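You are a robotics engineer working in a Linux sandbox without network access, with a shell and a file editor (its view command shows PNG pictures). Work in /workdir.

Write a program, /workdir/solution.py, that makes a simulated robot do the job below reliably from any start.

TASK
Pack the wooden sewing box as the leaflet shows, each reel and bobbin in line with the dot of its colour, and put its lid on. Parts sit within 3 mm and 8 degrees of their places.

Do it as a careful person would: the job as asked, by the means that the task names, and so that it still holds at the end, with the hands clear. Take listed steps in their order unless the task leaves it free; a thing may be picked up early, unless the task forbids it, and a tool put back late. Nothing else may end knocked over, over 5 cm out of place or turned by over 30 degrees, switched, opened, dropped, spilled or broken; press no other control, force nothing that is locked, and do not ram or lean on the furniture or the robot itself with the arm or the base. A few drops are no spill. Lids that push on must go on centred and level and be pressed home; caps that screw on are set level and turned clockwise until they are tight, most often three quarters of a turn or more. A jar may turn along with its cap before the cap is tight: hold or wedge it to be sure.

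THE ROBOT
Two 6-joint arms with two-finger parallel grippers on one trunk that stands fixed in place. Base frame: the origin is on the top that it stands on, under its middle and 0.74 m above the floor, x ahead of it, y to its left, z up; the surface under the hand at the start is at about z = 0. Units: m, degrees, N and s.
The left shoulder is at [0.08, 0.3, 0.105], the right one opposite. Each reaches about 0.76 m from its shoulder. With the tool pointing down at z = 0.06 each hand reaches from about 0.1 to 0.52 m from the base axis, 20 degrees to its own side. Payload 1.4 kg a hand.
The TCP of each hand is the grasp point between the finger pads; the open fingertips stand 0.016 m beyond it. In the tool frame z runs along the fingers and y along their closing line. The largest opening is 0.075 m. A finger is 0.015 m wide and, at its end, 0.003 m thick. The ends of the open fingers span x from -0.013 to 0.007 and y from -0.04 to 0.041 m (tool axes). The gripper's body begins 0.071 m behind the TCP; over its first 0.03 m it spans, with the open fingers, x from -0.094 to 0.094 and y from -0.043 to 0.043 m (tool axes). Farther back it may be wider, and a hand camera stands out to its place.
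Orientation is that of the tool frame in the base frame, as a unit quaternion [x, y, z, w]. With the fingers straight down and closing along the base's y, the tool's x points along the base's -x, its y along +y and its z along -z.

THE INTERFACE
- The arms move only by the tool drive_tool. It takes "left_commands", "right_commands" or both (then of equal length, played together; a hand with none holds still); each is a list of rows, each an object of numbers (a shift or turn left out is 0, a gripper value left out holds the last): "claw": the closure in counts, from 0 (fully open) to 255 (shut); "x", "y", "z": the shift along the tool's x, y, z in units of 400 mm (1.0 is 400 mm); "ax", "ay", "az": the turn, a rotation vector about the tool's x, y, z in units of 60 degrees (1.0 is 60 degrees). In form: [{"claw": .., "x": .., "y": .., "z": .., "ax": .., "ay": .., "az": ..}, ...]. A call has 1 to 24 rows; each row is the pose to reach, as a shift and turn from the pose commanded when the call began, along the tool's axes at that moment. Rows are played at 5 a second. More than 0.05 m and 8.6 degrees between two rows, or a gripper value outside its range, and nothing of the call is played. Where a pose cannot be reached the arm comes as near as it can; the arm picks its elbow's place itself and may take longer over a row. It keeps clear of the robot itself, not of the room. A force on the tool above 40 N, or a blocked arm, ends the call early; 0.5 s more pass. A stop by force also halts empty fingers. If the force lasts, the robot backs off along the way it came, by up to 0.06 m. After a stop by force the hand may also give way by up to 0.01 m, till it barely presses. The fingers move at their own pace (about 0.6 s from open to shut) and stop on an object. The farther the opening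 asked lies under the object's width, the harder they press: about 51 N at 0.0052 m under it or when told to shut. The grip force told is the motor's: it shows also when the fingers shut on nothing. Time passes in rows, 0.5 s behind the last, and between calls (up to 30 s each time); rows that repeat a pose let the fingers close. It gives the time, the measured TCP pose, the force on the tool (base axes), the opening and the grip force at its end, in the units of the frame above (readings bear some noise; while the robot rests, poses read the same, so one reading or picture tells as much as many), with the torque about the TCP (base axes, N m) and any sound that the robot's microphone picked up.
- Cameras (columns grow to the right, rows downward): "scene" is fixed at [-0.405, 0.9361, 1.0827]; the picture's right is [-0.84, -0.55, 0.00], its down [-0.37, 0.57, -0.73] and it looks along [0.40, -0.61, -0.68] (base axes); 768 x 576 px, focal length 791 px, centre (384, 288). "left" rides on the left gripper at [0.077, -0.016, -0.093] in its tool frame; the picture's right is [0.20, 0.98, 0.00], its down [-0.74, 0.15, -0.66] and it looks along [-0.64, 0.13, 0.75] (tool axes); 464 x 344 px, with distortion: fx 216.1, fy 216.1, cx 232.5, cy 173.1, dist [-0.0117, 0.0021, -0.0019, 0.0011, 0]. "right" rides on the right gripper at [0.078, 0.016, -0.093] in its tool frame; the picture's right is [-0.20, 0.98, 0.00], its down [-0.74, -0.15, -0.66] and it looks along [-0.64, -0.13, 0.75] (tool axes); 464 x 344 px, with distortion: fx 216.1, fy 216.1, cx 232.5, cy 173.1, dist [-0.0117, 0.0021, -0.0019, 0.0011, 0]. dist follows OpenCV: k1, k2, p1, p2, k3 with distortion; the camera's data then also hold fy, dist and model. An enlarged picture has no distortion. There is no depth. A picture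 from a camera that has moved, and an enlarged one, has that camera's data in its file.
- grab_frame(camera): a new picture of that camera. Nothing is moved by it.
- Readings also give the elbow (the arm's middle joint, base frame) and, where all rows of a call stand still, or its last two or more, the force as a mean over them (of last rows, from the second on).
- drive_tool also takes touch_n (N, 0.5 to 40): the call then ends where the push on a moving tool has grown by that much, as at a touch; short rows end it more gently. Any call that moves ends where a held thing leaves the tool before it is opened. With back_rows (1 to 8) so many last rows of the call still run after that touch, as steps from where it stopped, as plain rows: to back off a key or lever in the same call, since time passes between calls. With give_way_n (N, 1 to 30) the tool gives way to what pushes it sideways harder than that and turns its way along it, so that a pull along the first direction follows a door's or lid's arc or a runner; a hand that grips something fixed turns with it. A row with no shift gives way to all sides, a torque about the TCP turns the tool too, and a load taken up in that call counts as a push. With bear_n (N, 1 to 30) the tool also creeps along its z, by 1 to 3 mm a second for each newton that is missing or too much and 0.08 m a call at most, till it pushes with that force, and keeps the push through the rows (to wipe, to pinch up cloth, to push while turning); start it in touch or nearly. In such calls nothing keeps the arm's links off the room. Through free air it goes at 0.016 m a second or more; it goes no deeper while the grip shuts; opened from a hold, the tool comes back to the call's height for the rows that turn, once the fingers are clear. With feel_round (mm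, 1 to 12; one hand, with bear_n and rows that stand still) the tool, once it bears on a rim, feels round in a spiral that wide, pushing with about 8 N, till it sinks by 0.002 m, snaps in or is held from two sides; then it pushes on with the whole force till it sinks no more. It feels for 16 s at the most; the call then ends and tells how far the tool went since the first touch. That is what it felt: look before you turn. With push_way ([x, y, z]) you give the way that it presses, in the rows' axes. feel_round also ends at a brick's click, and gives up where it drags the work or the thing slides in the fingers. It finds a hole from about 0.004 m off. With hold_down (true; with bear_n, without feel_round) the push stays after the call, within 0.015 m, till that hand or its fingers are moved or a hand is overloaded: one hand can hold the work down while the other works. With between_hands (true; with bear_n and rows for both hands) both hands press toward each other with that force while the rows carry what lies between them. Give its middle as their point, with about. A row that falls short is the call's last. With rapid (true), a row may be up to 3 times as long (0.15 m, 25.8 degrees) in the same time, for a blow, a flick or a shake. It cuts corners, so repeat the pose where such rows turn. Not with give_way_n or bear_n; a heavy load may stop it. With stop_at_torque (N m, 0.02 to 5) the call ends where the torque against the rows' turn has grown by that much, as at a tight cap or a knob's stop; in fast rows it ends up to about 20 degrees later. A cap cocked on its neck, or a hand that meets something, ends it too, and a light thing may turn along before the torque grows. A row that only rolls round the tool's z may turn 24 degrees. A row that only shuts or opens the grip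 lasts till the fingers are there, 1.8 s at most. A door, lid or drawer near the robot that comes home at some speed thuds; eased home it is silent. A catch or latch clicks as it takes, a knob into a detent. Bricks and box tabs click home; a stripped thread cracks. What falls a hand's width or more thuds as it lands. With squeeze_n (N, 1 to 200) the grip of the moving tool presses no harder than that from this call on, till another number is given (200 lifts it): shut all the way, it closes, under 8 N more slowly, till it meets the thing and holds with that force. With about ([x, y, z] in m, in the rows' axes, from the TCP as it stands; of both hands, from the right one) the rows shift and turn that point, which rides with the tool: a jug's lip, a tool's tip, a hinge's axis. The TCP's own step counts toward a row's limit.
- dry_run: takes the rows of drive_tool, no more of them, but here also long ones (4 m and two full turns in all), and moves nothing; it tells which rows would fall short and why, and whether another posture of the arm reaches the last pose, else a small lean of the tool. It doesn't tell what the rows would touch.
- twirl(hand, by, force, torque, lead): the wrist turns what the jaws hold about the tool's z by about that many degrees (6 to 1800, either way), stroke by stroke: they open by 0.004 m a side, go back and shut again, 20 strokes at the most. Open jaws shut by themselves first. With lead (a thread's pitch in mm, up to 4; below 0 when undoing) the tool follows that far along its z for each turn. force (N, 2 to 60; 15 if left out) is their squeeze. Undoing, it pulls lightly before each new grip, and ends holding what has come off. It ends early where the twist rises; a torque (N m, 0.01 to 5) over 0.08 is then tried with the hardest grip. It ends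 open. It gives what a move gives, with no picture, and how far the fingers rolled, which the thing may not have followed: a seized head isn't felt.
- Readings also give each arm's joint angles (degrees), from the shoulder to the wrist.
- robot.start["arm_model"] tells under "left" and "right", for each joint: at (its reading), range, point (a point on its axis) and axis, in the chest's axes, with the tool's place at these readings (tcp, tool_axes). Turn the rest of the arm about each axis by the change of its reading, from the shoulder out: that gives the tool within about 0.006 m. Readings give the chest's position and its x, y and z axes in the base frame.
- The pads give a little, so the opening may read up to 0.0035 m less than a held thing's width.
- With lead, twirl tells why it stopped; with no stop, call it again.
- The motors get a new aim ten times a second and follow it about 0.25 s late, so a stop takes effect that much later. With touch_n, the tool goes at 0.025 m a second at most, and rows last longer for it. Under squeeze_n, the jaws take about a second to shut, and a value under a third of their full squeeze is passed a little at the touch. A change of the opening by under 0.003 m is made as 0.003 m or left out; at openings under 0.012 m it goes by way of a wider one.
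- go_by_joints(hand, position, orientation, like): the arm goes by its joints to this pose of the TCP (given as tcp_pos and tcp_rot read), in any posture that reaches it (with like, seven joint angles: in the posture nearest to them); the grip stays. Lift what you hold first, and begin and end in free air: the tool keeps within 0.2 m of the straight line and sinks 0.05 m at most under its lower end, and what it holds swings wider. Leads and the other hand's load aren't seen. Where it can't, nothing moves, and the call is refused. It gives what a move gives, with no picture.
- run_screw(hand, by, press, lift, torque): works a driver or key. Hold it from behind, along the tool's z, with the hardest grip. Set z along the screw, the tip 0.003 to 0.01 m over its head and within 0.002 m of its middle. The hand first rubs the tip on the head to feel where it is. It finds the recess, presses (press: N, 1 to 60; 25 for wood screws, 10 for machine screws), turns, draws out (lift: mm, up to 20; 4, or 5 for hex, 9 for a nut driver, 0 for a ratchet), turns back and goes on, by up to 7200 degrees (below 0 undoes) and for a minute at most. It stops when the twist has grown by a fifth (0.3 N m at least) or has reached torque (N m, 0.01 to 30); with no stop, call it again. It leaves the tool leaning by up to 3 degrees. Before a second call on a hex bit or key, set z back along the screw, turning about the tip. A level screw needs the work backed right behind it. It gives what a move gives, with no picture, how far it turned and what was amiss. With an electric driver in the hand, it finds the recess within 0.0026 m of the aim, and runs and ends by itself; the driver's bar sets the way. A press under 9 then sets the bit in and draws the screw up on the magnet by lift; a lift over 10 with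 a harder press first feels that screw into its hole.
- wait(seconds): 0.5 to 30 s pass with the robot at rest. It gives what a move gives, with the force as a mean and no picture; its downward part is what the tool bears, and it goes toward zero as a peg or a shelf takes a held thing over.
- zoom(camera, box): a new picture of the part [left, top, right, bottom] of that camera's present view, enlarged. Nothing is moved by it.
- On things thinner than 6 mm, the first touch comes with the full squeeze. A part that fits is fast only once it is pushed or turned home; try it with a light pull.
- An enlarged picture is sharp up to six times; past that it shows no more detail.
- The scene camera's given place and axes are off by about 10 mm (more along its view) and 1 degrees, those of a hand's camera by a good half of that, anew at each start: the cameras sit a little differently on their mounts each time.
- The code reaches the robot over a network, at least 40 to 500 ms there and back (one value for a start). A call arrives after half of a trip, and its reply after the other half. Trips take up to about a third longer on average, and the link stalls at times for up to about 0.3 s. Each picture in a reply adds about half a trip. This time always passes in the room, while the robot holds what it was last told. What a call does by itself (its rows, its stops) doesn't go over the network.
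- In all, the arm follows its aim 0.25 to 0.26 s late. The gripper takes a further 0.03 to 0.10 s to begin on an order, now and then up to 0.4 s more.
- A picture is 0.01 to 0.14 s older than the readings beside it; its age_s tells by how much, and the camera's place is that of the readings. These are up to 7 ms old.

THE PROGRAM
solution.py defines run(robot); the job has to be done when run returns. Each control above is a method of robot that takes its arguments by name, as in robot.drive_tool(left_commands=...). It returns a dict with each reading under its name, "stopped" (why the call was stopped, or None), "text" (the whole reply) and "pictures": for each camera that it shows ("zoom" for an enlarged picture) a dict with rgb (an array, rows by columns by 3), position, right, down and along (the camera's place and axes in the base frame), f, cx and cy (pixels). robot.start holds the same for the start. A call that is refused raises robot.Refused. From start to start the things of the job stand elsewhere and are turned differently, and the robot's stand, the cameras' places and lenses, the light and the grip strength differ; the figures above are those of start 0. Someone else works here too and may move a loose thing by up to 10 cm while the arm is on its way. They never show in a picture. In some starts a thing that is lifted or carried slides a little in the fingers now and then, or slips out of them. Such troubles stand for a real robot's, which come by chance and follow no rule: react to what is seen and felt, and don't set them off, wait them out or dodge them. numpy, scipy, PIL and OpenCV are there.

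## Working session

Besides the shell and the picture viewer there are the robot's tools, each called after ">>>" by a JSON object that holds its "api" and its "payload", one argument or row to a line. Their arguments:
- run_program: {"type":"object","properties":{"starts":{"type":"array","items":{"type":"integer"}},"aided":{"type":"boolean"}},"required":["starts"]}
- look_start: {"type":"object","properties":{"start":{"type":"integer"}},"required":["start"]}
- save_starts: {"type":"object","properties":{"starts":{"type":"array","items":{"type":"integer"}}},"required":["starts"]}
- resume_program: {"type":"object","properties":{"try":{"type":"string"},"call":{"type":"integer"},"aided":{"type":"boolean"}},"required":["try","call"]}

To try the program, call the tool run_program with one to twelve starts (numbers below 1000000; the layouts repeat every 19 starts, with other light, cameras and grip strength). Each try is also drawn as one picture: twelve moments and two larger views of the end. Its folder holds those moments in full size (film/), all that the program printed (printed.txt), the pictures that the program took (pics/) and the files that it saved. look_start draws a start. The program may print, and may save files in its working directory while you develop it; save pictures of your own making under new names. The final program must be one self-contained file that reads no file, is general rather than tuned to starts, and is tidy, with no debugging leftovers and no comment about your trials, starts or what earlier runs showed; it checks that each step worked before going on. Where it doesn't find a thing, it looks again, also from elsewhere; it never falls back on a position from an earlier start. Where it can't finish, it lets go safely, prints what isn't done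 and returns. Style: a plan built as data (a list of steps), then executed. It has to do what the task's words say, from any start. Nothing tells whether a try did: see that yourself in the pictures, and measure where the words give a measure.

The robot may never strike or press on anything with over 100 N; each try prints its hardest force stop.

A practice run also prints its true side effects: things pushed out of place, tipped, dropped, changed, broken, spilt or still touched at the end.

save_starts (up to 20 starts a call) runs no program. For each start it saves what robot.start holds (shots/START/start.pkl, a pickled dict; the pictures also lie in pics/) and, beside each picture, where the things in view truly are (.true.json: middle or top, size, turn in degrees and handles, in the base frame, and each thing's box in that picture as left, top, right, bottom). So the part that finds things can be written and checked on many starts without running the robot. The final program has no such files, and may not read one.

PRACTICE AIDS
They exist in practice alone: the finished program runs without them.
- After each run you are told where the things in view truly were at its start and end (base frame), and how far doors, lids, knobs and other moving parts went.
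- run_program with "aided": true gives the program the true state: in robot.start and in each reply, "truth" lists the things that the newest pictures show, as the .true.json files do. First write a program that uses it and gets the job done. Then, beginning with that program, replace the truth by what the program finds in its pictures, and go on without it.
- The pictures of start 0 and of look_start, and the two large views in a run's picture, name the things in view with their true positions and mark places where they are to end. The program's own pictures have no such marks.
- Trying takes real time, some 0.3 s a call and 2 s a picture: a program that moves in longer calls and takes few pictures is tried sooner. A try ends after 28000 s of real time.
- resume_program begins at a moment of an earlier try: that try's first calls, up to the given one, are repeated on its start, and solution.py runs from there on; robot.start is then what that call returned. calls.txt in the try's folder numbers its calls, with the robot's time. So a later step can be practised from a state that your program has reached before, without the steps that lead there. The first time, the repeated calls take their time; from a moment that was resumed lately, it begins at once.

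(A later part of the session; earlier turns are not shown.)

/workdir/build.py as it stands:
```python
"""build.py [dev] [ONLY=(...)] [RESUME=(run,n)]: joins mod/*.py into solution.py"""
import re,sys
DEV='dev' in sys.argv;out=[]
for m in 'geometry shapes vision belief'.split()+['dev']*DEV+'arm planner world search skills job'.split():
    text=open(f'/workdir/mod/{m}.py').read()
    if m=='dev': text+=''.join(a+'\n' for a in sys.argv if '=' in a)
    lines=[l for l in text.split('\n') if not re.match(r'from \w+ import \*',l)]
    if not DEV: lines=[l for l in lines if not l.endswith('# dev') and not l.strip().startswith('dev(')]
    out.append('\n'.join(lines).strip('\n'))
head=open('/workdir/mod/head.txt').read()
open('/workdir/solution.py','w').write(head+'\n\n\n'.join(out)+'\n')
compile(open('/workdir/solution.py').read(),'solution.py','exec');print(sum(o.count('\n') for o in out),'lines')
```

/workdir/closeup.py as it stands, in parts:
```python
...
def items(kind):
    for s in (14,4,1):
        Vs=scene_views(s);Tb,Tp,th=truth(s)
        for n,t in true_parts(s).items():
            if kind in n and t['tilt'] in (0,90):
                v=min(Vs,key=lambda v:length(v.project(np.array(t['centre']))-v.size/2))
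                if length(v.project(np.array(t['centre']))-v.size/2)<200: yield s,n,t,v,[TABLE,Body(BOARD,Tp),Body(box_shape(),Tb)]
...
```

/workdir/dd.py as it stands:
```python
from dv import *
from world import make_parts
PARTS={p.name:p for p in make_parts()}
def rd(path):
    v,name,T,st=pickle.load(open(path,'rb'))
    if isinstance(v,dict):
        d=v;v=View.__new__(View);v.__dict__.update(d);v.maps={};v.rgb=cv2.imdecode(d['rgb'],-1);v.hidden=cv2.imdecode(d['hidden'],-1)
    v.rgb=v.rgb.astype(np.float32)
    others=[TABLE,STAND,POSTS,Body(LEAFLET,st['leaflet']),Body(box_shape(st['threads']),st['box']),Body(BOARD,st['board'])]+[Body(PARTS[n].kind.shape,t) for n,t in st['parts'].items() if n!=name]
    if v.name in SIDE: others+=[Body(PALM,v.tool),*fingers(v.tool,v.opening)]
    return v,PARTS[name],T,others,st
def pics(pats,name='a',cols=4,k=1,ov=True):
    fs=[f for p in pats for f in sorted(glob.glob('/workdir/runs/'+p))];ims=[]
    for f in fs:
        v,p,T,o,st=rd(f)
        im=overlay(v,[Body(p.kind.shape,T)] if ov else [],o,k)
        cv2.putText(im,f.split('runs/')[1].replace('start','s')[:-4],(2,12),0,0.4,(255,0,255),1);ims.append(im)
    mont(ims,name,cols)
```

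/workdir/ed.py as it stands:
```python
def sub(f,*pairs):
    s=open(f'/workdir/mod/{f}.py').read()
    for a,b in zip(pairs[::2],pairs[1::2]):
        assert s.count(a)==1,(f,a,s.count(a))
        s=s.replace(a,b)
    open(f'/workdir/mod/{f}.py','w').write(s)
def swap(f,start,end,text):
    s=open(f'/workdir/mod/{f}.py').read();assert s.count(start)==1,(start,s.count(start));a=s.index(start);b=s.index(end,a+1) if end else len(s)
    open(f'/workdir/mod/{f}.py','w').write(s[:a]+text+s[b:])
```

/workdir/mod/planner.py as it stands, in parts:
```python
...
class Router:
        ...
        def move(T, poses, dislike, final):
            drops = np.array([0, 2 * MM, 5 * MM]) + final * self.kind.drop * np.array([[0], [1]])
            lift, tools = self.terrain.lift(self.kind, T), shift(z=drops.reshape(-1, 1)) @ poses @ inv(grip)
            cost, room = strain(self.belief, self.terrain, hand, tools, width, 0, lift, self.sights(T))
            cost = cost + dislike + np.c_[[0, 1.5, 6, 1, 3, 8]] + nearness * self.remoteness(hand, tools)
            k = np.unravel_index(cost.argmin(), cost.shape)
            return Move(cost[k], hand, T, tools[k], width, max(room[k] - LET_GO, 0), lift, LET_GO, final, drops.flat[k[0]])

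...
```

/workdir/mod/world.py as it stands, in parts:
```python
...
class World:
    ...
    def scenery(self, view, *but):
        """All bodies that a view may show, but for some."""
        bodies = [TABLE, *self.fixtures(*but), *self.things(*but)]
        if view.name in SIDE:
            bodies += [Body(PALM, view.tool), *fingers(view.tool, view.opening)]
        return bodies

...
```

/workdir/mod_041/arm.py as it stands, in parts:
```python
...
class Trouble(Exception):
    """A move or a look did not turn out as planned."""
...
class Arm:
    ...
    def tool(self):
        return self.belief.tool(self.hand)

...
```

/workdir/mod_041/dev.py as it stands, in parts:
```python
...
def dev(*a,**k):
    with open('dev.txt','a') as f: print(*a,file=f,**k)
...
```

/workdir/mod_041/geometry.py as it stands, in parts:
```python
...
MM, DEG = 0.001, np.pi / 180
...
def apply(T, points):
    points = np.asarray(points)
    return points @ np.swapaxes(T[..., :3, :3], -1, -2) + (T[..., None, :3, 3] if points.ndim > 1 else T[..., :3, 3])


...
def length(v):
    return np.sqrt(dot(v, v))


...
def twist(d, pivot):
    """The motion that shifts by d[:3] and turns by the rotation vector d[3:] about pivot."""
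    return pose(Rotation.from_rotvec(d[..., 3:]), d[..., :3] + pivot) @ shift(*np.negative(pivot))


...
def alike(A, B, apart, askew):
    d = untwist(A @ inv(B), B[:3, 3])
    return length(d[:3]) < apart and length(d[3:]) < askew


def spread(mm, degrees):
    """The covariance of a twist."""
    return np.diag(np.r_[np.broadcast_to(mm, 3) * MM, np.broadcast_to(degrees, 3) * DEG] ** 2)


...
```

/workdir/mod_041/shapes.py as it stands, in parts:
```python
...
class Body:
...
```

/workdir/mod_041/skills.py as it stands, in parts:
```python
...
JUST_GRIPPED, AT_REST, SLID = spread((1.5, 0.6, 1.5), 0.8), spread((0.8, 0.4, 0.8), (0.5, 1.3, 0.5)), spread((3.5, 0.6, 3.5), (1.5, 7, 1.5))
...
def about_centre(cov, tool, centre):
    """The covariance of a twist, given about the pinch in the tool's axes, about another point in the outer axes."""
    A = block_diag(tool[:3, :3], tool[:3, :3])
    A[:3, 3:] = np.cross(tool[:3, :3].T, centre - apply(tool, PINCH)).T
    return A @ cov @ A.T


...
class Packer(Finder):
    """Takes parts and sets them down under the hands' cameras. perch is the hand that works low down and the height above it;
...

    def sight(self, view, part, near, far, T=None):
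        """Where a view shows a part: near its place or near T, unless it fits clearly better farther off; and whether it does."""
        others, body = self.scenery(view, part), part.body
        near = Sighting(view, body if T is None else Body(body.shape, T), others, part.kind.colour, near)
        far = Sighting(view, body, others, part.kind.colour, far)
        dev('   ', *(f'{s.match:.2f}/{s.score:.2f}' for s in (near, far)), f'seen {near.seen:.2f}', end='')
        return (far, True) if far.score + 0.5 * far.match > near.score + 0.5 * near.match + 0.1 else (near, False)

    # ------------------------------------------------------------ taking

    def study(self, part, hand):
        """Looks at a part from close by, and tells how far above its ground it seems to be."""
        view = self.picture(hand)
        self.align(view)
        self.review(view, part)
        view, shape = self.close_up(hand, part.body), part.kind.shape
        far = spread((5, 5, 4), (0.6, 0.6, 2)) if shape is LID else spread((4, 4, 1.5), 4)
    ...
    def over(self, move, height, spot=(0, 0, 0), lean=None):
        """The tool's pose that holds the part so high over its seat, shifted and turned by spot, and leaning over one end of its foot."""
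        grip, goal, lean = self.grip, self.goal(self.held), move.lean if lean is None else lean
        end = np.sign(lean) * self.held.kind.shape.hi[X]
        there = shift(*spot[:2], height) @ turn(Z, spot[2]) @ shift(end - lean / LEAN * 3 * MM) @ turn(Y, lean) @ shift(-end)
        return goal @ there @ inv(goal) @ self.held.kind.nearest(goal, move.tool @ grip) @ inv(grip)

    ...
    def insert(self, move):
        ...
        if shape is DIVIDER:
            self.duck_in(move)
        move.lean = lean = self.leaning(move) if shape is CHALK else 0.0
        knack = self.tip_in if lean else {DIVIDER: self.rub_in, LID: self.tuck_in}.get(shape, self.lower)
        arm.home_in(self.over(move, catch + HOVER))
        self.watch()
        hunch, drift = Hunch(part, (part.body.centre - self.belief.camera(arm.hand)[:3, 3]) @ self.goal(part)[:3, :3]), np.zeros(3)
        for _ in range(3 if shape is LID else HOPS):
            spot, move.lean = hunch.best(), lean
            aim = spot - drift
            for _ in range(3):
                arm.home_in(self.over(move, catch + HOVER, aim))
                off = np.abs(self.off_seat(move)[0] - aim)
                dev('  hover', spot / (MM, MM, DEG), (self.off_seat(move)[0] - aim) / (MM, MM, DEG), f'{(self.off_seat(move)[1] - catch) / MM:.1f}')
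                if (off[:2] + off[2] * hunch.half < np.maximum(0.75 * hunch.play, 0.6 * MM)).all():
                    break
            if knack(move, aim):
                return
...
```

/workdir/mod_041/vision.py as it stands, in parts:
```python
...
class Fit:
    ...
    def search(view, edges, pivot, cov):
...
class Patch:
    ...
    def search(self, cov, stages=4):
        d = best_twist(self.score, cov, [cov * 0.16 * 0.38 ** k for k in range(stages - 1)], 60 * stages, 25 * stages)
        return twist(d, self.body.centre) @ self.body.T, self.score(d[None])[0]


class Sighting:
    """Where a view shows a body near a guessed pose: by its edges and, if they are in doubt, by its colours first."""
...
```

```bash
cd /workdir && sed -n '122,150p;186,200p;252,282p' runs/042_start3014/dev.txt | cut -c1-150; sed -n '130,133p;150,176p' runs/042_start3013/dev.txt | cut -c1-260;  sed -n '218,221p' runs/041_start3007/dev.txt | cut -c1-300
```

```text
  pressed 12 [-0.9 -1.  -2.5] [-0.9 -1.7 12.8]
  after 1.5
    0.89/0.68 0.87/0.67 seen 1.00 seat yellow bobbin [-0.7 -0.2  0.3] tilt 0.3 TRUE [-0.4 -0.2  0.1] t0
black bobbin 235 335 499
    0.71/0.34 0.68/0.33 seen 1.00 study [-3.6 -1.5  0.6] tilt 30.9 TRUE [ 5.   0.4 -5.7] t22
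  take left cost 1.3 room 10.6 above 0.0
  down [1.  0.6 0.2] [-0.1  0.1 -0.1  0.1  0.1  0. ]
  grip 18.9 20.0 [0.1 0.3 1.6]
    0.87/0.32 0.77/0.45 seen 0.95 load [-1.5  0.8  1.6] [-0.1 -1.3 -0.4] TRUE [ 0.1 -0.3 -1. ] t8
  put cost 1.0 room 3.8 True [400.  160.9  32.1]
    box 0.83    0.91/0.38 0.86/0.36 seen 0.95 load [-0.  -0.1 -0.1] [0.  0.1 0. ] TRUE [-0.3  0.3  0.4] t32
    box 0.85    0.82/0.32 0.79/0.32 seen 0.94 load [-0.1 -0.1 -0.1] [-0.1  0.2 -0. ] TRUE [-0.3 -0.3 -0.2] t33
  hover [0. 0. 0.] [-0.1  0.1 -0. ] 2.0
  in 4.2 lag 5.6 [-0.9  0.7 -0.1] 9.8 [-0.1 -4.2  5.4]
    box 0.84    0.86/0.33 0.83/0.30 seen 0.94 load [-0.2 -0.1  0. ] [-0.  -0.4  0. ] TRUE [ 0.1 -0.3 -0.1] t32
  BLOCKED [-0.8  0.5 -0.1] rest -1.0 felt [-0.9  0.7 -0.1] -0.6
  hover [0.5 0.  0. ] [-0.   0.4 -0.1] 2.8
  in 4.2 lag 5.8 [ 0.5  1.1 -0.1] 10.0 [ 3.  -5.1  4.6]
    box 0.87    0.83/0.32 0.83/0.28 seen 0.94 load [-0.1 -0.1 -0.1] [ 0.1 -0.6  0.1] TRUE [-0.2 -0.1  0. ] t33
  BLOCKED [-0.1  0.6  0. ] rest -0.9 felt [ 0.5  1.1 -0.1] -0.8
  hover [ 0.5 -0.5  0. ] [-0.3 -0.7 -0. ] 1.9
  in 4.2 lag 6.4 [ 0.6 -0.7 -0.1] 10.6 [ 0.9 -2.   5.9]
    box 0.84    0.82/0.32 0.88/0.30 seen 0.94 load [-0.1 -0.1 -0.1] [ 0.  -0.4  0. ] TRUE [-0.6 -1.5 -0.2] t33
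  BLOCKED [-0.7 -2.  -0.1] rest -2.1 felt [ 0.6 -0.7 -0.1] -1.4
  hover [0.5 0.  0. ] [-0.3  0.  -0.2] 2.7
  in 4.2 lag 4.7 [ 0.6  0.5 -0.3] 8.9 [-0.5 -2.3  4.4]
    box 0.86    0.85/0.36 0.87/0.30 seen 0.95 load [-0.1 -0.  -0. ] [ 0.  -0.3  0. ] TRUE [-0.9  0.3  0.1] t33
  BLOCKED [ 0.3  1.8 -0.3] rest 0.2 felt [ 0.6  0.5 -0.3] 0.3
  hover [ 0.5 -0.5  0. ] [ 0.8 -0.6  0.2] 2.1
  hover [0.5 2.5 0. ] [ 0.  -1.3  0.2] 2.6
  hover [0.5 2.5 0. ] [-0.  -0.2  0.2] 3.7
  in 4.2 lag 4.6 [0.7 2.3 0.2] 8.8 [ 0.1 -2.9  3. ]
    box 0.86    0.83/0.31 0.81/0.31 seen 0.95 load [-0.2  0.   0. ] [-0.1  0.  -0. ] TRUE [-0.5 -0.3  0.5] t33
  BLOCKED [-0.2  2.3  0.2] rest 0.6 felt [0.7 2.3 0.2] 0.4
TROUBLE the black bobbin does not go in 330
  landmark 0.89
black bobbin 336 454 683
  put cost 1.0 room 3.3 True [400.  160.5  32.1]
    box 0.85    0.89/0.34 0.89/0.29 seen 0.95 load [-0.1  0.  -0.1] [-0.1  0.2 -0. ] TRUE [-1.   0.7  0.2] t32
    box 0.88    0.87/0.36 0.85/0.31 seen 0.94 load [-0.2 -0.1 -0.1] [-0.4  0.2 -0.2] TRUE [0.1 0.1 0.2] t32
  hover [0. 0. 0.] [ 0.8 -0.3 -0.1] 2.1
  in 4.2 lag 5.3 [ 0.2  0.6 -0. ] 9.5 [-0.7 -0.7  4.6]
    box 0.86    0.81/0.29 0.85/0.33 seen 0.94 load [-0.2 -0.1 -0.1] [ 0.1 -0.5  0. ] TRUE [-0.8 -0.2  0. ] t32
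  BLOCKED [ 0.3  0.5 -0.1] rest -0.9 felt [ 0.2  0.6 -0. ] -0.3
  in -2.0 lag 6.5 [1.5 1.8 0. ] 4.5 [-1.3 -2.2  3.9]
  pressed 12 [-1.7 -0.9  2.1] [-1.8 -2.5 17.4]
  after 4.8
  pressed 19 [-3.3 -0.1 -0.5] [-0.3  0.1 23.6]
  after 4.8
  pressed 26 [-4.9  0.3 -6.2] [-0.2 -1.1 28.3]
  after 2.8
    0.57/0.26 0.82/0.38 seen 0.98 seat black bobbin [-1.7 -1.1  7.7] tilt 4.4 TRUE [-1.  -1.8  5.1] t33
    0.82/0.31 0.83/0.43 seen 0.99 seat black bobbin [ 1.5 -0.9 -1.2] tilt 11.8 TRUE [-2.  -1.7  5.1] t33
TROUBLE the black bobbin is not on its seat 435
  landmark 0.87
black bobbin 438 578 904
    0.70/0.25 0.79/0.54 seen 0.99 study [-1.4  0.4  6.3] tilt 31.8 TRUE [-0.7  0.6  0.7] t33
  take left cost 2.2 room 4.8 above -0.0
    0.84/0.65 0.81/0.91 seen 1.00 study [-0.7  0.6  0.8] tilt 34.3 TRUE [-0.2  0.6  0. ] t33
  take left cost 2.0 room 5.8 above 0.0
  down [-0.3  0.6  0. ] [ 0.1 -0.  -0.2  0.2 -0.1  0.1]
  grip 19.5 20.0 [0.7 0.3 1.5]
    0.73/0.86 0.73/0.87 seen 0.92 load [-0.5  0.2  0.7] [-0.5  0.7 -0.1] TRUE [ 0.7 -1.5 -0.6] t33
  put cost 1.2 room 3.8 True [399.9 160.9  32.1]
    box 0.83    0.93/0.72 0.92/0.72 seen 0.92 load [ 0.3 -0.2 -0.3] [0.1 0.3 0. ] TRUE [ 0.7  0.  -0.5] t0
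    box 0.86    0.88/0.62 0.90/0.62 seen 0.94 load [-0.1  0.  -0. ] [-0.5 -1.  -0.2] TRUE [-0.   0.4  0.4] t0
  hover [0. 0. 0.] [-0.1 -0.2 -0. ] 3.1
  in 4.2 lag 3.7 [-0.3 -0.2  0. ] 7.9 [-0.2 -1.9  2.3]
  pressed 12 [-2.1 -1.8 -2.6] [-1.4 -1.7 16.9]
  after 0.7
    0.91/0.85 0.91/0.87 seen 0.99 seat black bobbin [-0.6 -0.2  0.8] tilt 0.4 TRUE [-0.1  0.3  1.1] t2
white bobbin 479 633 975
    0.94/0.71 0.93/0.71 seen 1.00 study [-1.2 -0.5 -0. ] tilt 0.1 TRUE [ 1.9  2.5 -0.6] t0
  take left cost 2.0 room 19.8 above 0.8
  down [0.8 0.  0. ] [ 0.1 -0.2 -0.1  0.1 -0.   0.2]
    0.75/0.93 0.74/0.92 seen 0.85 seat white bobbin [0.4 0.5 0.9] tilt 0.1 TRUE [-0.  -0.5  0.1] t1
blue bobbin 263 410 510
TROUBLE the left arm fell short 267
  landmark 0.93
  DRY left hand would fall short: row 20, 21, 22 (row 20: the arm would meet the robot's body; short by 0.034 m and 8.0 degrees; no clear posture reaches the last pose from here) [-22.   12.2 103.2  68.4  -4.5 -15.7] [-93.4  36.6  81.1  57.1   3.8 110.5]
  DRY left hand would fall short: row 20, 21, 22 (row 20: the arm would meet the robot's body; short by 0.034 m and 8.0 degrees; no clear posture reaches the last pose from here) [-22.   12.2 103.2  68.4  -4.5 -15.7] [-93.4  36.6  81.1  57.1   3.8 110.5]
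  DRY left hand would fall short: row 20, 21, 22 (row 20: the arm would meet the robot's body; short by 0.034 m and 8.0 degrees; no clear posture reaches the last pose from here) [-22.   12.2 103.2  68.4  -4.5 -15.7] [-93.4  36.6  81.1  57.1   3.8 110.5]
  DRY left hand would fall short: row 20, 21, 22 (row 20: the arm would meet the robot's body; short by 0.033 m and 7.0 degrees; no clear posture reaches the last pose from here) [-22.   12.2 103.2  68.4  -4.5 -15.7] [-93.4  36.6  81.1  57.1   3.8 110.5]
  no way
    0.51/0.88 0.51/0.89 seen 1.00 study [-0.9 -2.2  2.2] tilt 0.8 TRUE [-0.1  2.3 -1.7] t0
  take left cost 2.3 room 24.3 above 1.9
  down [ 0.6 -0.5  0.5] [ 0.1 -0.2 -0.1  0.  -0.   0. ]
  grip 19.4 20.0 [-0.9 -0.4  0.4]
    0.39/0.89 0.41/0.81 seen 0.98 load [ 0.3 -0.3  0.4] [ 0.4 -0.3  0.2] TRUE [ 0.6  1.8 -2. ] t0
  put cost 1.1 room 3.8 True [293.4 221.3  32.1]
    box 0.84    0.79/0.85 0.78/0.83 seen 0.98 load [-0.2  0.   0.1] [-0.1 -0.8 -0. ] TRUE [-0.3 -0.6 -0.7] t0
    box 0.83    0.93/0.88 0.90/0.90 seen 0.98 load [-0.3  0.   0.2] [-0.  -1.4 -0. ] TRUE [-0.8 -0.6 -0.4] t2
  hover [0. 0. 0.] [-0.3 -0.8  0.1] 2.9
  in 4.2 lag 2.6 [-0.4  0.   0.1] 6.7 [-0.8 -0.2  3. ]
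  pressed 12 [1.5 1.5 2.6] [-4.8 -1.2 19.2]
  after 6.4
  pressed 19 [1.7 2.3 0.5] [-8.1 -2.5 22.5]
  after 5.5
  pressed 26 [ 2.4  2.6 -1.3] [-10.1  -2.3  30. ]
  after 4.5
    0.85/0.49 0.82/0.87 seen 1.00 seat blue bobbin [0.7 0.7 4.9] tilt 4.1 TRUE [0.1 0.4 4.1] t1
    0.94/0.98 0.93/0.99 seen 1.00 seat blue bobbin [1.  0.7 3. ] tilt 0.5 TRUE [0.1 0.4 4.1] t1
TROUBLE the blue bobbin is not on its seat 341
  landmark 0.92
blue bobbin 344 542 685
    0.90/0.73 0.90/0.73 seen 1.00 study [ 0.5 -0.3  1.4] tilt 0.7 TRUE [-0.7  0.1 -0.3] t1
  after 0.2
    0.86/0.92 0.86/0.93 seen 0.98 seat yellow bobbin [-0.5 -0.5  0.4] tilt 0.6 TRUE [ 0.1 -0.1  0.1] t0
red bobbin 457 692 890
TROUBLE the left arm fell short 463
```

```bash
cd /workdir && export OMP_NUM_THREADS=1 && sed -n '/^class Fit/,/^class Patch/p' mod/vision.py | head -90; cat > t2.py <<'E'
import re,glob,collections
c=collections.Counter();n=collections.Counter()
for f in sorted(glob.glob('runs/039*/dev.txt')+glob.glob('runs/04*/dev.txt')):
    part=None
    for l in open(f):
        m=re.match(r'([a-z ]+) \d+ \d+ \d+$',l)
        if m: part=m[1]
        m=re.search(r'(-?[\d.]+)/([\d.]+) (-?[\d.]+)/([\d.]+) seen ([\d.]+) (study|load|seat)',l)
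        if m:
            n[m[6]]+=1
            if max(float(m[2]),float(m[4]))<0.5 and m[6]!='seat': c[f[5:18],part,m[6]]+=1
print(n)
for k,v in c.items(): print(k,v)
E
python t2.py
```

```text
class Fit:
    """Moves bodies, all as one, onto their edges in a view, under a Gaussian prior cov on a twist about pivot.
    info and pull are what the picture tells of that twist; score is the share of the edges that it shows."""

    def __init__(self, view, bodies, others, pivot, cov):
        d, prior = np.zeros(6), np.linalg.inv(cov + 1e-14 * np.eye(6))
        self.motion, self.cov, self.score, self.count, edges, rest = np.eye(4), cov, 0.0, 0, None, None
        for reaches in ((), (3, 2), (2, 1.5)):
            M = twist(d, pivot)
            if not reaches or length(view.project(apply(M, rest)) - view.project(edges.P)).max() > 2.5:
                edges = Edges(view, [Body(b.shape, M @ b.T) for b in bodies], others)
                rest = apply(inv(M), edges.P)
            if len(rest) < 12:
                return
            if not reaches:
                d = self.search(view, edges, pivot, cov)
            for reach in reaches:
                P = apply(twist(d, pivot), rest)
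                miss, weight = edges.offsets(view, P, int(np.ceil(reach)))
                J, step = edges.jacobian(view, P, pivot + d[:3]), np.zeros(6)
                for _ in range(4):
                    w = weight / (1 + ((miss - J @ step) / (0.3 * reach)) ** 2) ** 2 / 0.6 ** 2
                    self.info = J.T @ (J * w[:, None])
                    step = np.linalg.solve(self.info + prior, J.T @ (w * miss) - prior @ d)
                d = untwist(twist(step, pivot + d[:3]) @ twist(d, pivot), pivot)
        self.motion, self.cov, self.pull = twist(d, pivot), np.linalg.inv(self.info + prior), (self.info + prior) @ d
        self.score, self.count = float(np.mean((weight > 0.1) & (np.abs(miss - J @ step) < 1))), len(miss)

    @staticmethod
    def search(view, edges, pivot, cov):
        pick = np.unique(np.linspace(0, len(edges.P) - 1, 350).astype(int))
        J = edges.jacobian(view, edges.P, pivot)[pick]
        wide = np.sqrt(np.percentile(dot(J @ cov, J), 90))
        reach = int(np.clip(3 * wide, 4, 70))
        R = edges.response(view, edges.P, reach)[pick]
        R = R * (R >= cv2.dilate(R, np.ones((1, 3))))
        R = (R ** 2 / (R ** 2 + (10 + 0.05 * length(edges.step[pick])[:, None]) ** 2)).astype(np.float32)
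        blurs = np.geomspace(np.clip(wide / 2.5, 1, 8), 0.8, int(np.clip(3 + wide, 4, 10)))

        def score(twists, stage):
            table = np.max([np.exp(-0.5 * r * r) * cv2.dilate(R, np.ones((1, 2 * int(2 * (r + 0.25) * blurs[stage]) + 1))) for r in np.arange(0, 2.4, 0.4)], 0)
            table = np.pad(table, ((0, 0), (1, 1)))
            k = np.clip(twists.astype(np.float32) @ (2 * J.T).astype(np.float32) + (2 * reach + 1.5), 0, 4 * reach + 2).astype(np.int32)
            return table.ravel()[k + np.arange(len(J)) * table.shape[1]].mean(1)

        steps = [inv(3 * inv(cov + 1e-14 * np.eye(6)) + J.T @ J / len(J) / (0.7 * blur) ** 2) for blur in blurs[1:]]
        return best_twist(score, cov, steps, int(np.clip(300 * wide, 400, 4000)), int(np.clip(100 * wide, 150, 700)))


class Patch:
Counter({'load': 2179, 'seat': 1711, 'study': 742})
('039_start2018', 'white reel', 'load') 1
('039_start2018', 'black bobbin', 'load') 1
('039_start2018', 'thimble', 'load') 2
('039_start2021', 'yellow reel', 'study') 1
('039_start2022', 'blue reel', 'study') 1
('039_start2022', 'thimble', 'load') 2
('039_start2023', 'blue reel', 'study') 1
('039_start2023', 'white reel', 'load') 1
('039_start2023', 'black bobbin', 'load') 1
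('039_start2024', 'white bobbin', 'study') 1
('039_start2025', 'yellow reel', 'study') 1
('039_start2025', 'black bobbin', 'study') 2
('039_start2026', 'white reel', 'load') 1
('039_start2026', 'black bobbin', 'study') 1
('039_start2026', 'thimble', 'load') 2
('039_start2028', 'black bobbin', 'study') 1
('039_start2030', 'black reel', 'study') 1
('039_start2030', 'black bobbin', 'load') 1
('039_start2030', 'thimble', 'load') 1
('039_start2031', 'black reel', 'load') 1
('039_start2031', 'thimble', 'load') 1
('040_start2026', 'pincushion', 'study') 2
('041_start3001', 'white bobbin', 'study') 1
('041_start3002', 'blue bobbin', 'study') 1
('041_start3004', 'blue bobbin', 'load') 1
('041_start3004', 'white bobbin', 'study') 1
('041_start3005', 'black bobbin', 'load') 1
('041_start3006', 'white reel', 'study') 1
('041_start3006', 'yellow reel', 'load') 1
('041_start3006', 'thimble', 'load') 1
('041_start3006', 'divider', 'load') 1
('041_start3007', 'blue reel', 'study') 1
('041_start3007', 'thimble', 'load') 2
('041_start3007', 'chalk', 'load') 1
('041_start3008', 'thimble', 'load') 1
('041_start3009', 'thimble', 'load') 1
('041_start3009', 'pincushion', 'load') 1
('041_start3010', 'thimble', 'load') 2
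('041_start3011', 'black reel', 'load') 1
('042_start3013', 'black bobbin', 'study') 2
('042_start3013', 'thimble', 'load') 1
('042_start3014', 'black bobbin', 'study') 1
('042_start3014', 'black bobbin', 'load') 32
('042_start3014', 'thimble', 'load') 2
('042_start3014', 'pincushion', 'load') 1
('042_start3015', 'thimble', 'load') 1
('042_start3018', 'blue reel', 'study') 1
('042_start3018', 'chalk', 'load') 1
('042_start3019', 'thimble', 'load') 2
('042_start3021', 'thimble', 'load') 2
('042_start3022', 'thimble', 'load') 2
```

```bash
cd /workdir && export OMP_NUM_THREADS=1 && cat > t2.py <<'E'
from dd import *
from skills import *
import time
fs=[]
for p in ['039_start2025/*study_black_bob*','039_start2026/*study_black_bob*','039_start2028/*study_black_bob*','042_start3013/*study_black_bob*','042_start3014/*study_black_bob*','042_start3014/d02[0-6]*load_black_bob*','042_start3014/*seat_black_bob*','041_start3005/*load_black_bob*','042_start3021/*load_thimble*','041_start3007/*load_thimble*','040_start2026/*study_pinc*','041_start3009/*load_pinc*']:
    fs+=sorted(glob.glob('runs/'+p))
for f in fs:
    v,p,T,o,st=rd(f);b=Body(p.kind.shape,T)
    cov=about_centre(SLID,v.tool,b.centre) if 'load' in f else spread((4,4,1.5),4) if 'study' in f else spread((1.5, 1.5, 3.5), (5, 5, 2))
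    far=Sighting(v,b,o,p.kind.colour,cov)
    ts=[t for t in v.truth or () if p.name.split()[-1] in t['name']];t=min(ts,key=lambda t:length(b.centre-t['centre'])) if ts else {'tilt':None}
    tilt=lambda T:round(np.arccos(np.clip(T[Z,Z],-1,1))/DEG)
    out=f'{f[5:-4]} true {t["tilt"]} far {far.match:.2f}/{far.score:.2f} t{tilt(far.T)}'
    if far.score<0.5 and far.match>0.4:
        t0=time.time();c=apply(far.T,b.shape.centre)
        if 'load' in f: turns=np.outer([-60,-40,-20,20,40,60],v.tool[:3,Y])*DEG
        else: turns=np.array([(x,y,0) for x in (-24,-12,0,12,24) for y in(-24,-12,0,12,24)])*DEG*1.3
        S=[Sighting(v,Body(b.shape,T),o,p.kind.colour,cov+spread(1,3)) for T in twist(np.c_[0*turns,turns],c)@far.T]
        S.sort(key=lambda s:-s.score-0.3*s.match)
        out+=' | '+' '.join(f'{s.match:.2f}/{s.score:.2f} t{tilt(s.T)}' for s in S[:3])+f' {time.time()-t0:.1f}s'
    print(out)
E
python t2.py
```

```text
039_start2025/d0386_study_black_bobbin true 0 far 0.00/0.00 t0
039_start2025/d0400_study_black_bobbin true 0 far 0.00/0.00 t0
039_start2025/d0424_study_black_bobbin true 0 far 0.93/0.83 t0
039_start2026/d0371_study_black_bobbin true 23 far 0.09/0.29 t34
039_start2026/d0391_study_black_bobbin true 23 far 0.11/0.91 t23
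039_start2028/d0379_study_black_bobbin true 26 far 0.50/0.36 t85 | 0.54/0.39 t117 0.55/0.39 t117 0.51/0.39 t85 2.7s
039_start2028/d0397_study_black_bobbin true 26 far 0.93/0.83 t27
042_start3013/d0382_study_black_bobbin true 0 far 0.00/0.00 t0
042_start3013/d0396_study_black_bobbin true 0 far 0.00/0.00 t0
042_start3013/d0421_study_black_bobbin true 0 far 0.93/0.77 t0
042_start3014/d0243_study_black_bobbin true 22 far 0.68/0.33 t31 | 0.78/0.61 t22 0.76/0.50 t22 0.76/0.50 t22 2.5s
042_start3014/d0445_study_black_bobbin true 33 far 0.82/0.51 t31
042_start3014/d0452_study_black_bobbin true 33 far 0.81/0.92 t34
042_start3014/d0249_load_black_bobbin true 8 far 0.76/0.48 t41 | 0.87/0.53 t8 0.84/0.53 t51 0.88/0.52 t8 0.6s
042_start3014/d0256_load_black_bobbin true 32 far 0.86/0.38 t4 | 0.94/0.58 t33 0.95/0.56 t31 0.92/0.54 t38 0.6s
042_start3014/d0259_load_black_bobbin true 33 far 0.79/0.30 t1 | 0.83/0.85 t33 0.83/0.83 t33 0.86/0.72 t55 0.5s
042_start3014/d0263_load_black_bobbin true 32 far 0.85/0.34 t1 | 0.89/0.90 t33 0.89/0.88 t32 0.84/0.70 t58 0.5s
042_start3014/d0268_load_black_bobbin true 33 far 0.83/0.28 t1 | 0.87/0.85 t33 0.86/0.83 t34 0.83/0.76 t37 0.6s
042_start3014/d0428_seat_black_bobbin true 33 far 0.83/0.44 t7 | 0.94/0.90 t34 0.94/0.90 t34 0.93/0.90 t33 2.4s
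042_start3014/d0435_seat_black_bobbin true 33 far 0.80/0.43 t7 | 0.98/0.78 t39 0.94/0.78 t37 0.92/0.79 t33 2.2s
042_start3014/d0479_seat_black_bobbin true 2 far 0.91/0.85 t0
042_start3014/d0823_seat_black_bobbin true 2 far 0.79/0.78 t2
042_start3014/d0842_seat_black_bobbin true 2 far 0.76/0.78 t2
041_start3005/d0247_load_black_bobbin true 0 far 0.97/0.58 t0
041_start3005/d0252_load_black_bobbin true 0 far 0.95/0.46 t2 | 0.91/0.62 t42 0.91/0.50 t58 0.94/0.46 t2 0.5s
041_start3005/d0255_load_black_bobbin true 0 far 0.81/0.54 t6
042_start3021/d0583_load_thimble true 0 far 0.96/0.78 t1
042_start3021/d0589_load_thimble true 0 far 0.88/0.44 t0 | 0.73/0.41 t55 0.77/0.30 t19 0.73/0.29 t52 0.6s
042_start3021/d0592_load_thimble true 0 far 0.90/0.46 t2 | 0.90/0.44 t2 0.66/0.33 t64 0.79/0.27 t29 0.6s
041_start3007/d0727_load_thimble true 0 far 0.98/0.49 t1 | 0.91/0.46 t1 0.85/0.41 t18 0.83/0.39 t26 0.6s
041_start3007/d0733_load_thimble true 0 far 0.97/0.44 t0 | 0.93/0.42 t18 0.92/0.37 t19 0.90/0.30 t8 0.7s
041_start3007/d0736_load_thimble true 0 far 0.97/0.40 t0 | 0.97/0.39 t0 0.90/0.36 t17 0.83/0.25 t40 0.8s
040_start2026/d0633_study_pincushion true 147 far 0.84/0.40 t167 | 0.86/0.92 t148 0.86/0.92 t148 0.86/0.92 t148 3.3s
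040_start2026/d0653_study_pincushion true 147 far 0.88/0.45 t169 | 0.88/0.90 t147 0.88/0.90 t147 0.88/0.90 t147 3.2s
040_start2026/d0679_study_pincushion true 90 far 0.88/0.83 t87
040_start2026/d0706_study_pincushion true 0 far 0.82/0.72 t0
041_start3009/d0491_load_pincushion true 0 far 0.83/0.73 t0
041_start3009/d0498_load_pincushion true 0 far 0.83/0.71 t0
041_start3009/d0501_load_pincushion true 0 far 0.71/0.43 t1 | 0.74/0.46 t3 0.67/0.45 t3 0.71/0.43 t29 0.9s
```

```bash
cd /workdir && export OMP_NUM_THREADS=1 && python - <<'E'
from ed import *
swap('skills','    def sight(self','    # ------------------------------------------------------------ taking','''    def sight(self, view, part, narrow, wide, T=None):
        """Where a view shows a part: near its place or near T, unless it fits clearly better farther off or tipped; and whether it does."""
        others, body, colour = self.scenery(view, part), part.body, part.kind.colour
        near = Sighting(view, body if T is None else Body(body.shape, T), others, colour, narrow)
        far = Sighting(view, body, others, colour, wide)
        if part.kind.round and far.match > 0.4 and (score := max(near.score, far.score)) < 0.52:
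            across = far.T[:3, :2]
            axes = np.pad(across @ np.linalg.cholesky(across.T @ wide[3:, 3:] @ across), ((3, 0), (0, 0)))
            tipped = twist(np.array(list(itertools.product(range(-8, 9, 4), repeat=2))) @ axes.T, apply(far.T, body.shape.centre)) @ far.T
            best = max((Sighting(view, Body(body.shape, T), others, colour, wide + spread(1, 3)) for T in tipped), key=lambda s: s.score + 0.3 * s.match)
            if best.score > score + 0.25:
                dev('    TIPPED', end='')
                far = best
        dev('   ', *(f'{s.match:.2f}/{s.score:.2f}' for s in (near, far)), f'seen {near.seen:.2f}', end='')
        return (far, True) if far.score + 0.5 * far.match > near.score + 0.5 * near.match + 0.1 else (near, False)

''')
E
cat > t2.py <<'E'
from dd import *
from skills import *
import skills,time
skills.dev=lambda *a,**k:None
fs=[]
for p in ['039_start2028/*study_black_bob*','042_start3014/*study_black_bob*','042_start3014/d02[0-9]*load_black_bob*','042_start3014/*seat_black_bob*','041_start3005/*load_black_bob*','042_start302*/*load_thimble*','040_start2026/*study_pinc*','041_start3009/*load_pinc*','042_start302*/*seat_thimble*','042_start302*/*seat_black*']:
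    fs+=sorted(glob.glob('runs/'+p))
for f in fs:
    v,p,T,o,st=rd(f);b=Body(p.kind.shape,T);p.T=T
    cov=about_centre(SLID,v.tool,b.centre) if 'load' in f else spread((4,4,1.5),4) if 'study' in f else spread((1.5, 1.5, 3.5), (5, 5, 2))
    class W: scenery=lambda s,*a:o
    t0=time.time();s,far=Packer.sight(W(),v,p,spread(0.8,1),cov);t0=time.time()-t0
    ts=[t for t in v.truth or () if p.name.split()[-1] in t['name']];t=min(ts,key=lambda t:length(b.centre-t['centre'])) if ts else {'tilt':None}
    tilt=lambda T:round(np.arccos(np.clip(T[Z,Z],-1,1))/DEG)
    if t0>1: print(f'{f[5:-4]} true {t["tilt"]} {far} {s.match:.2f}/{s.score:.2f} seen {s.seen:.2f} t{tilt(s.T)} {t0:.1f}s')
E
python t2.py
```

```text
039_start2028/d0379_study_black_bobbin true 26 False 0.53/0.26 seen 1.00 t90 3.1s
042_start3014/d0243_study_black_bobbin true 22 False 0.68/0.28 seen 1.00 t30 2.5s
042_start3014/d0445_study_black_bobbin true 33 True 0.83/0.92 seen 1.00 t34 2.3s
042_start3014/d0249_load_black_bobbin true 8 True 0.76/0.48 seen 0.94 t41 2.9s
042_start3014/d0256_load_black_bobbin true 32 True 0.96/0.67 seen 0.90 t26 2.9s
042_start3014/d0259_load_black_bobbin true 33 True 0.84/0.91 seen 0.91 t33 2.3s
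042_start3014/d0263_load_black_bobbin true 32 True 0.90/0.91 seen 0.90 t33 2.4s
042_start3014/d0268_load_black_bobbin true 33 True 0.86/0.91 seen 0.91 t34 2.9s
042_start3014/d0273_load_black_bobbin true 33 True 0.89/0.90 seen 0.90 t34 2.7s
042_start3014/d0278_load_black_bobbin true 33 True 0.90/0.91 seen 0.91 t33 2.7s
042_start3014/d0283_load_black_bobbin true 33 True 0.87/0.90 seen 0.90 t33 2.2s
042_start3014/d0288_load_black_bobbin true 33 True 0.86/0.94 seen 0.91 t33 2.8s
042_start3014/d0293_load_black_bobbin true 33 True 0.87/0.91 seen 0.91 t33 2.5s
042_start3014/d0298_load_black_bobbin true 33 True 0.87/0.91 seen 0.91 t33 2.6s
042_start3014/d0428_seat_black_bobbin true 33 True 0.93/0.91 seen 1.00 t32 2.2s
042_start3014/d0435_seat_black_bobbin true 33 True 0.89/0.84 seen 1.00 t40 2.3s
041_start3005/d0252_load_black_bobbin true 0 False 0.96/0.42 seen 0.96 t0 3.0s
042_start3021/d0589_load_thimble true 0 False 0.88/0.44 seen 0.88 t0 3.2s
042_start3021/d0592_load_thimble true 0 False 0.90/0.43 seen 0.87 t0 3.3s
042_start3022/d0473_load_thimble true 0 False 0.93/0.47 seen 0.95 t0 2.8s
042_start3022/d0481_load_thimble true 0 False 0.80/0.46 seen 0.96 t0 2.7s
042_start3023/d0528_load_thimble true 1 False 0.95/0.51 seen 0.91 t0 2.6s
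042_start3023/d0555_load_thimble true 0 False 0.77/0.51 seen 0.91 t0 3.0s
040_start2026/d0633_study_pincushion true 147 True 0.86/0.92 seen 1.00 t148 2.8s
040_start2026/d0653_study_pincushion true 147 True 0.88/0.90 seen 1.00 t147 2.6s
041_start3009/d0501_load_pincushion true 0 False 0.72/0.43 seen 0.79 t1 4.1s
```

```bash
cd /workdir && export OMP_NUM_THREADS=1 && python - <<'E'
from ed import *
sub('skills','''            spot, move.lean = hunch.best(), lean
''','''            if not alike(self.over(move, move.drop, lean=0.0), move.tool, 25 * MM, 22 * DEG):
                raise Trouble(f'the {part.name} has turned in the fingers')
            spot, move.lean = hunch.best(), lean
''')
E
python build.py dev; python -c "import solution"; rm -rf mod_043; cp -r mod mod_043; du -sh runs
```

```text
2421 lines
5.6G	runs
```

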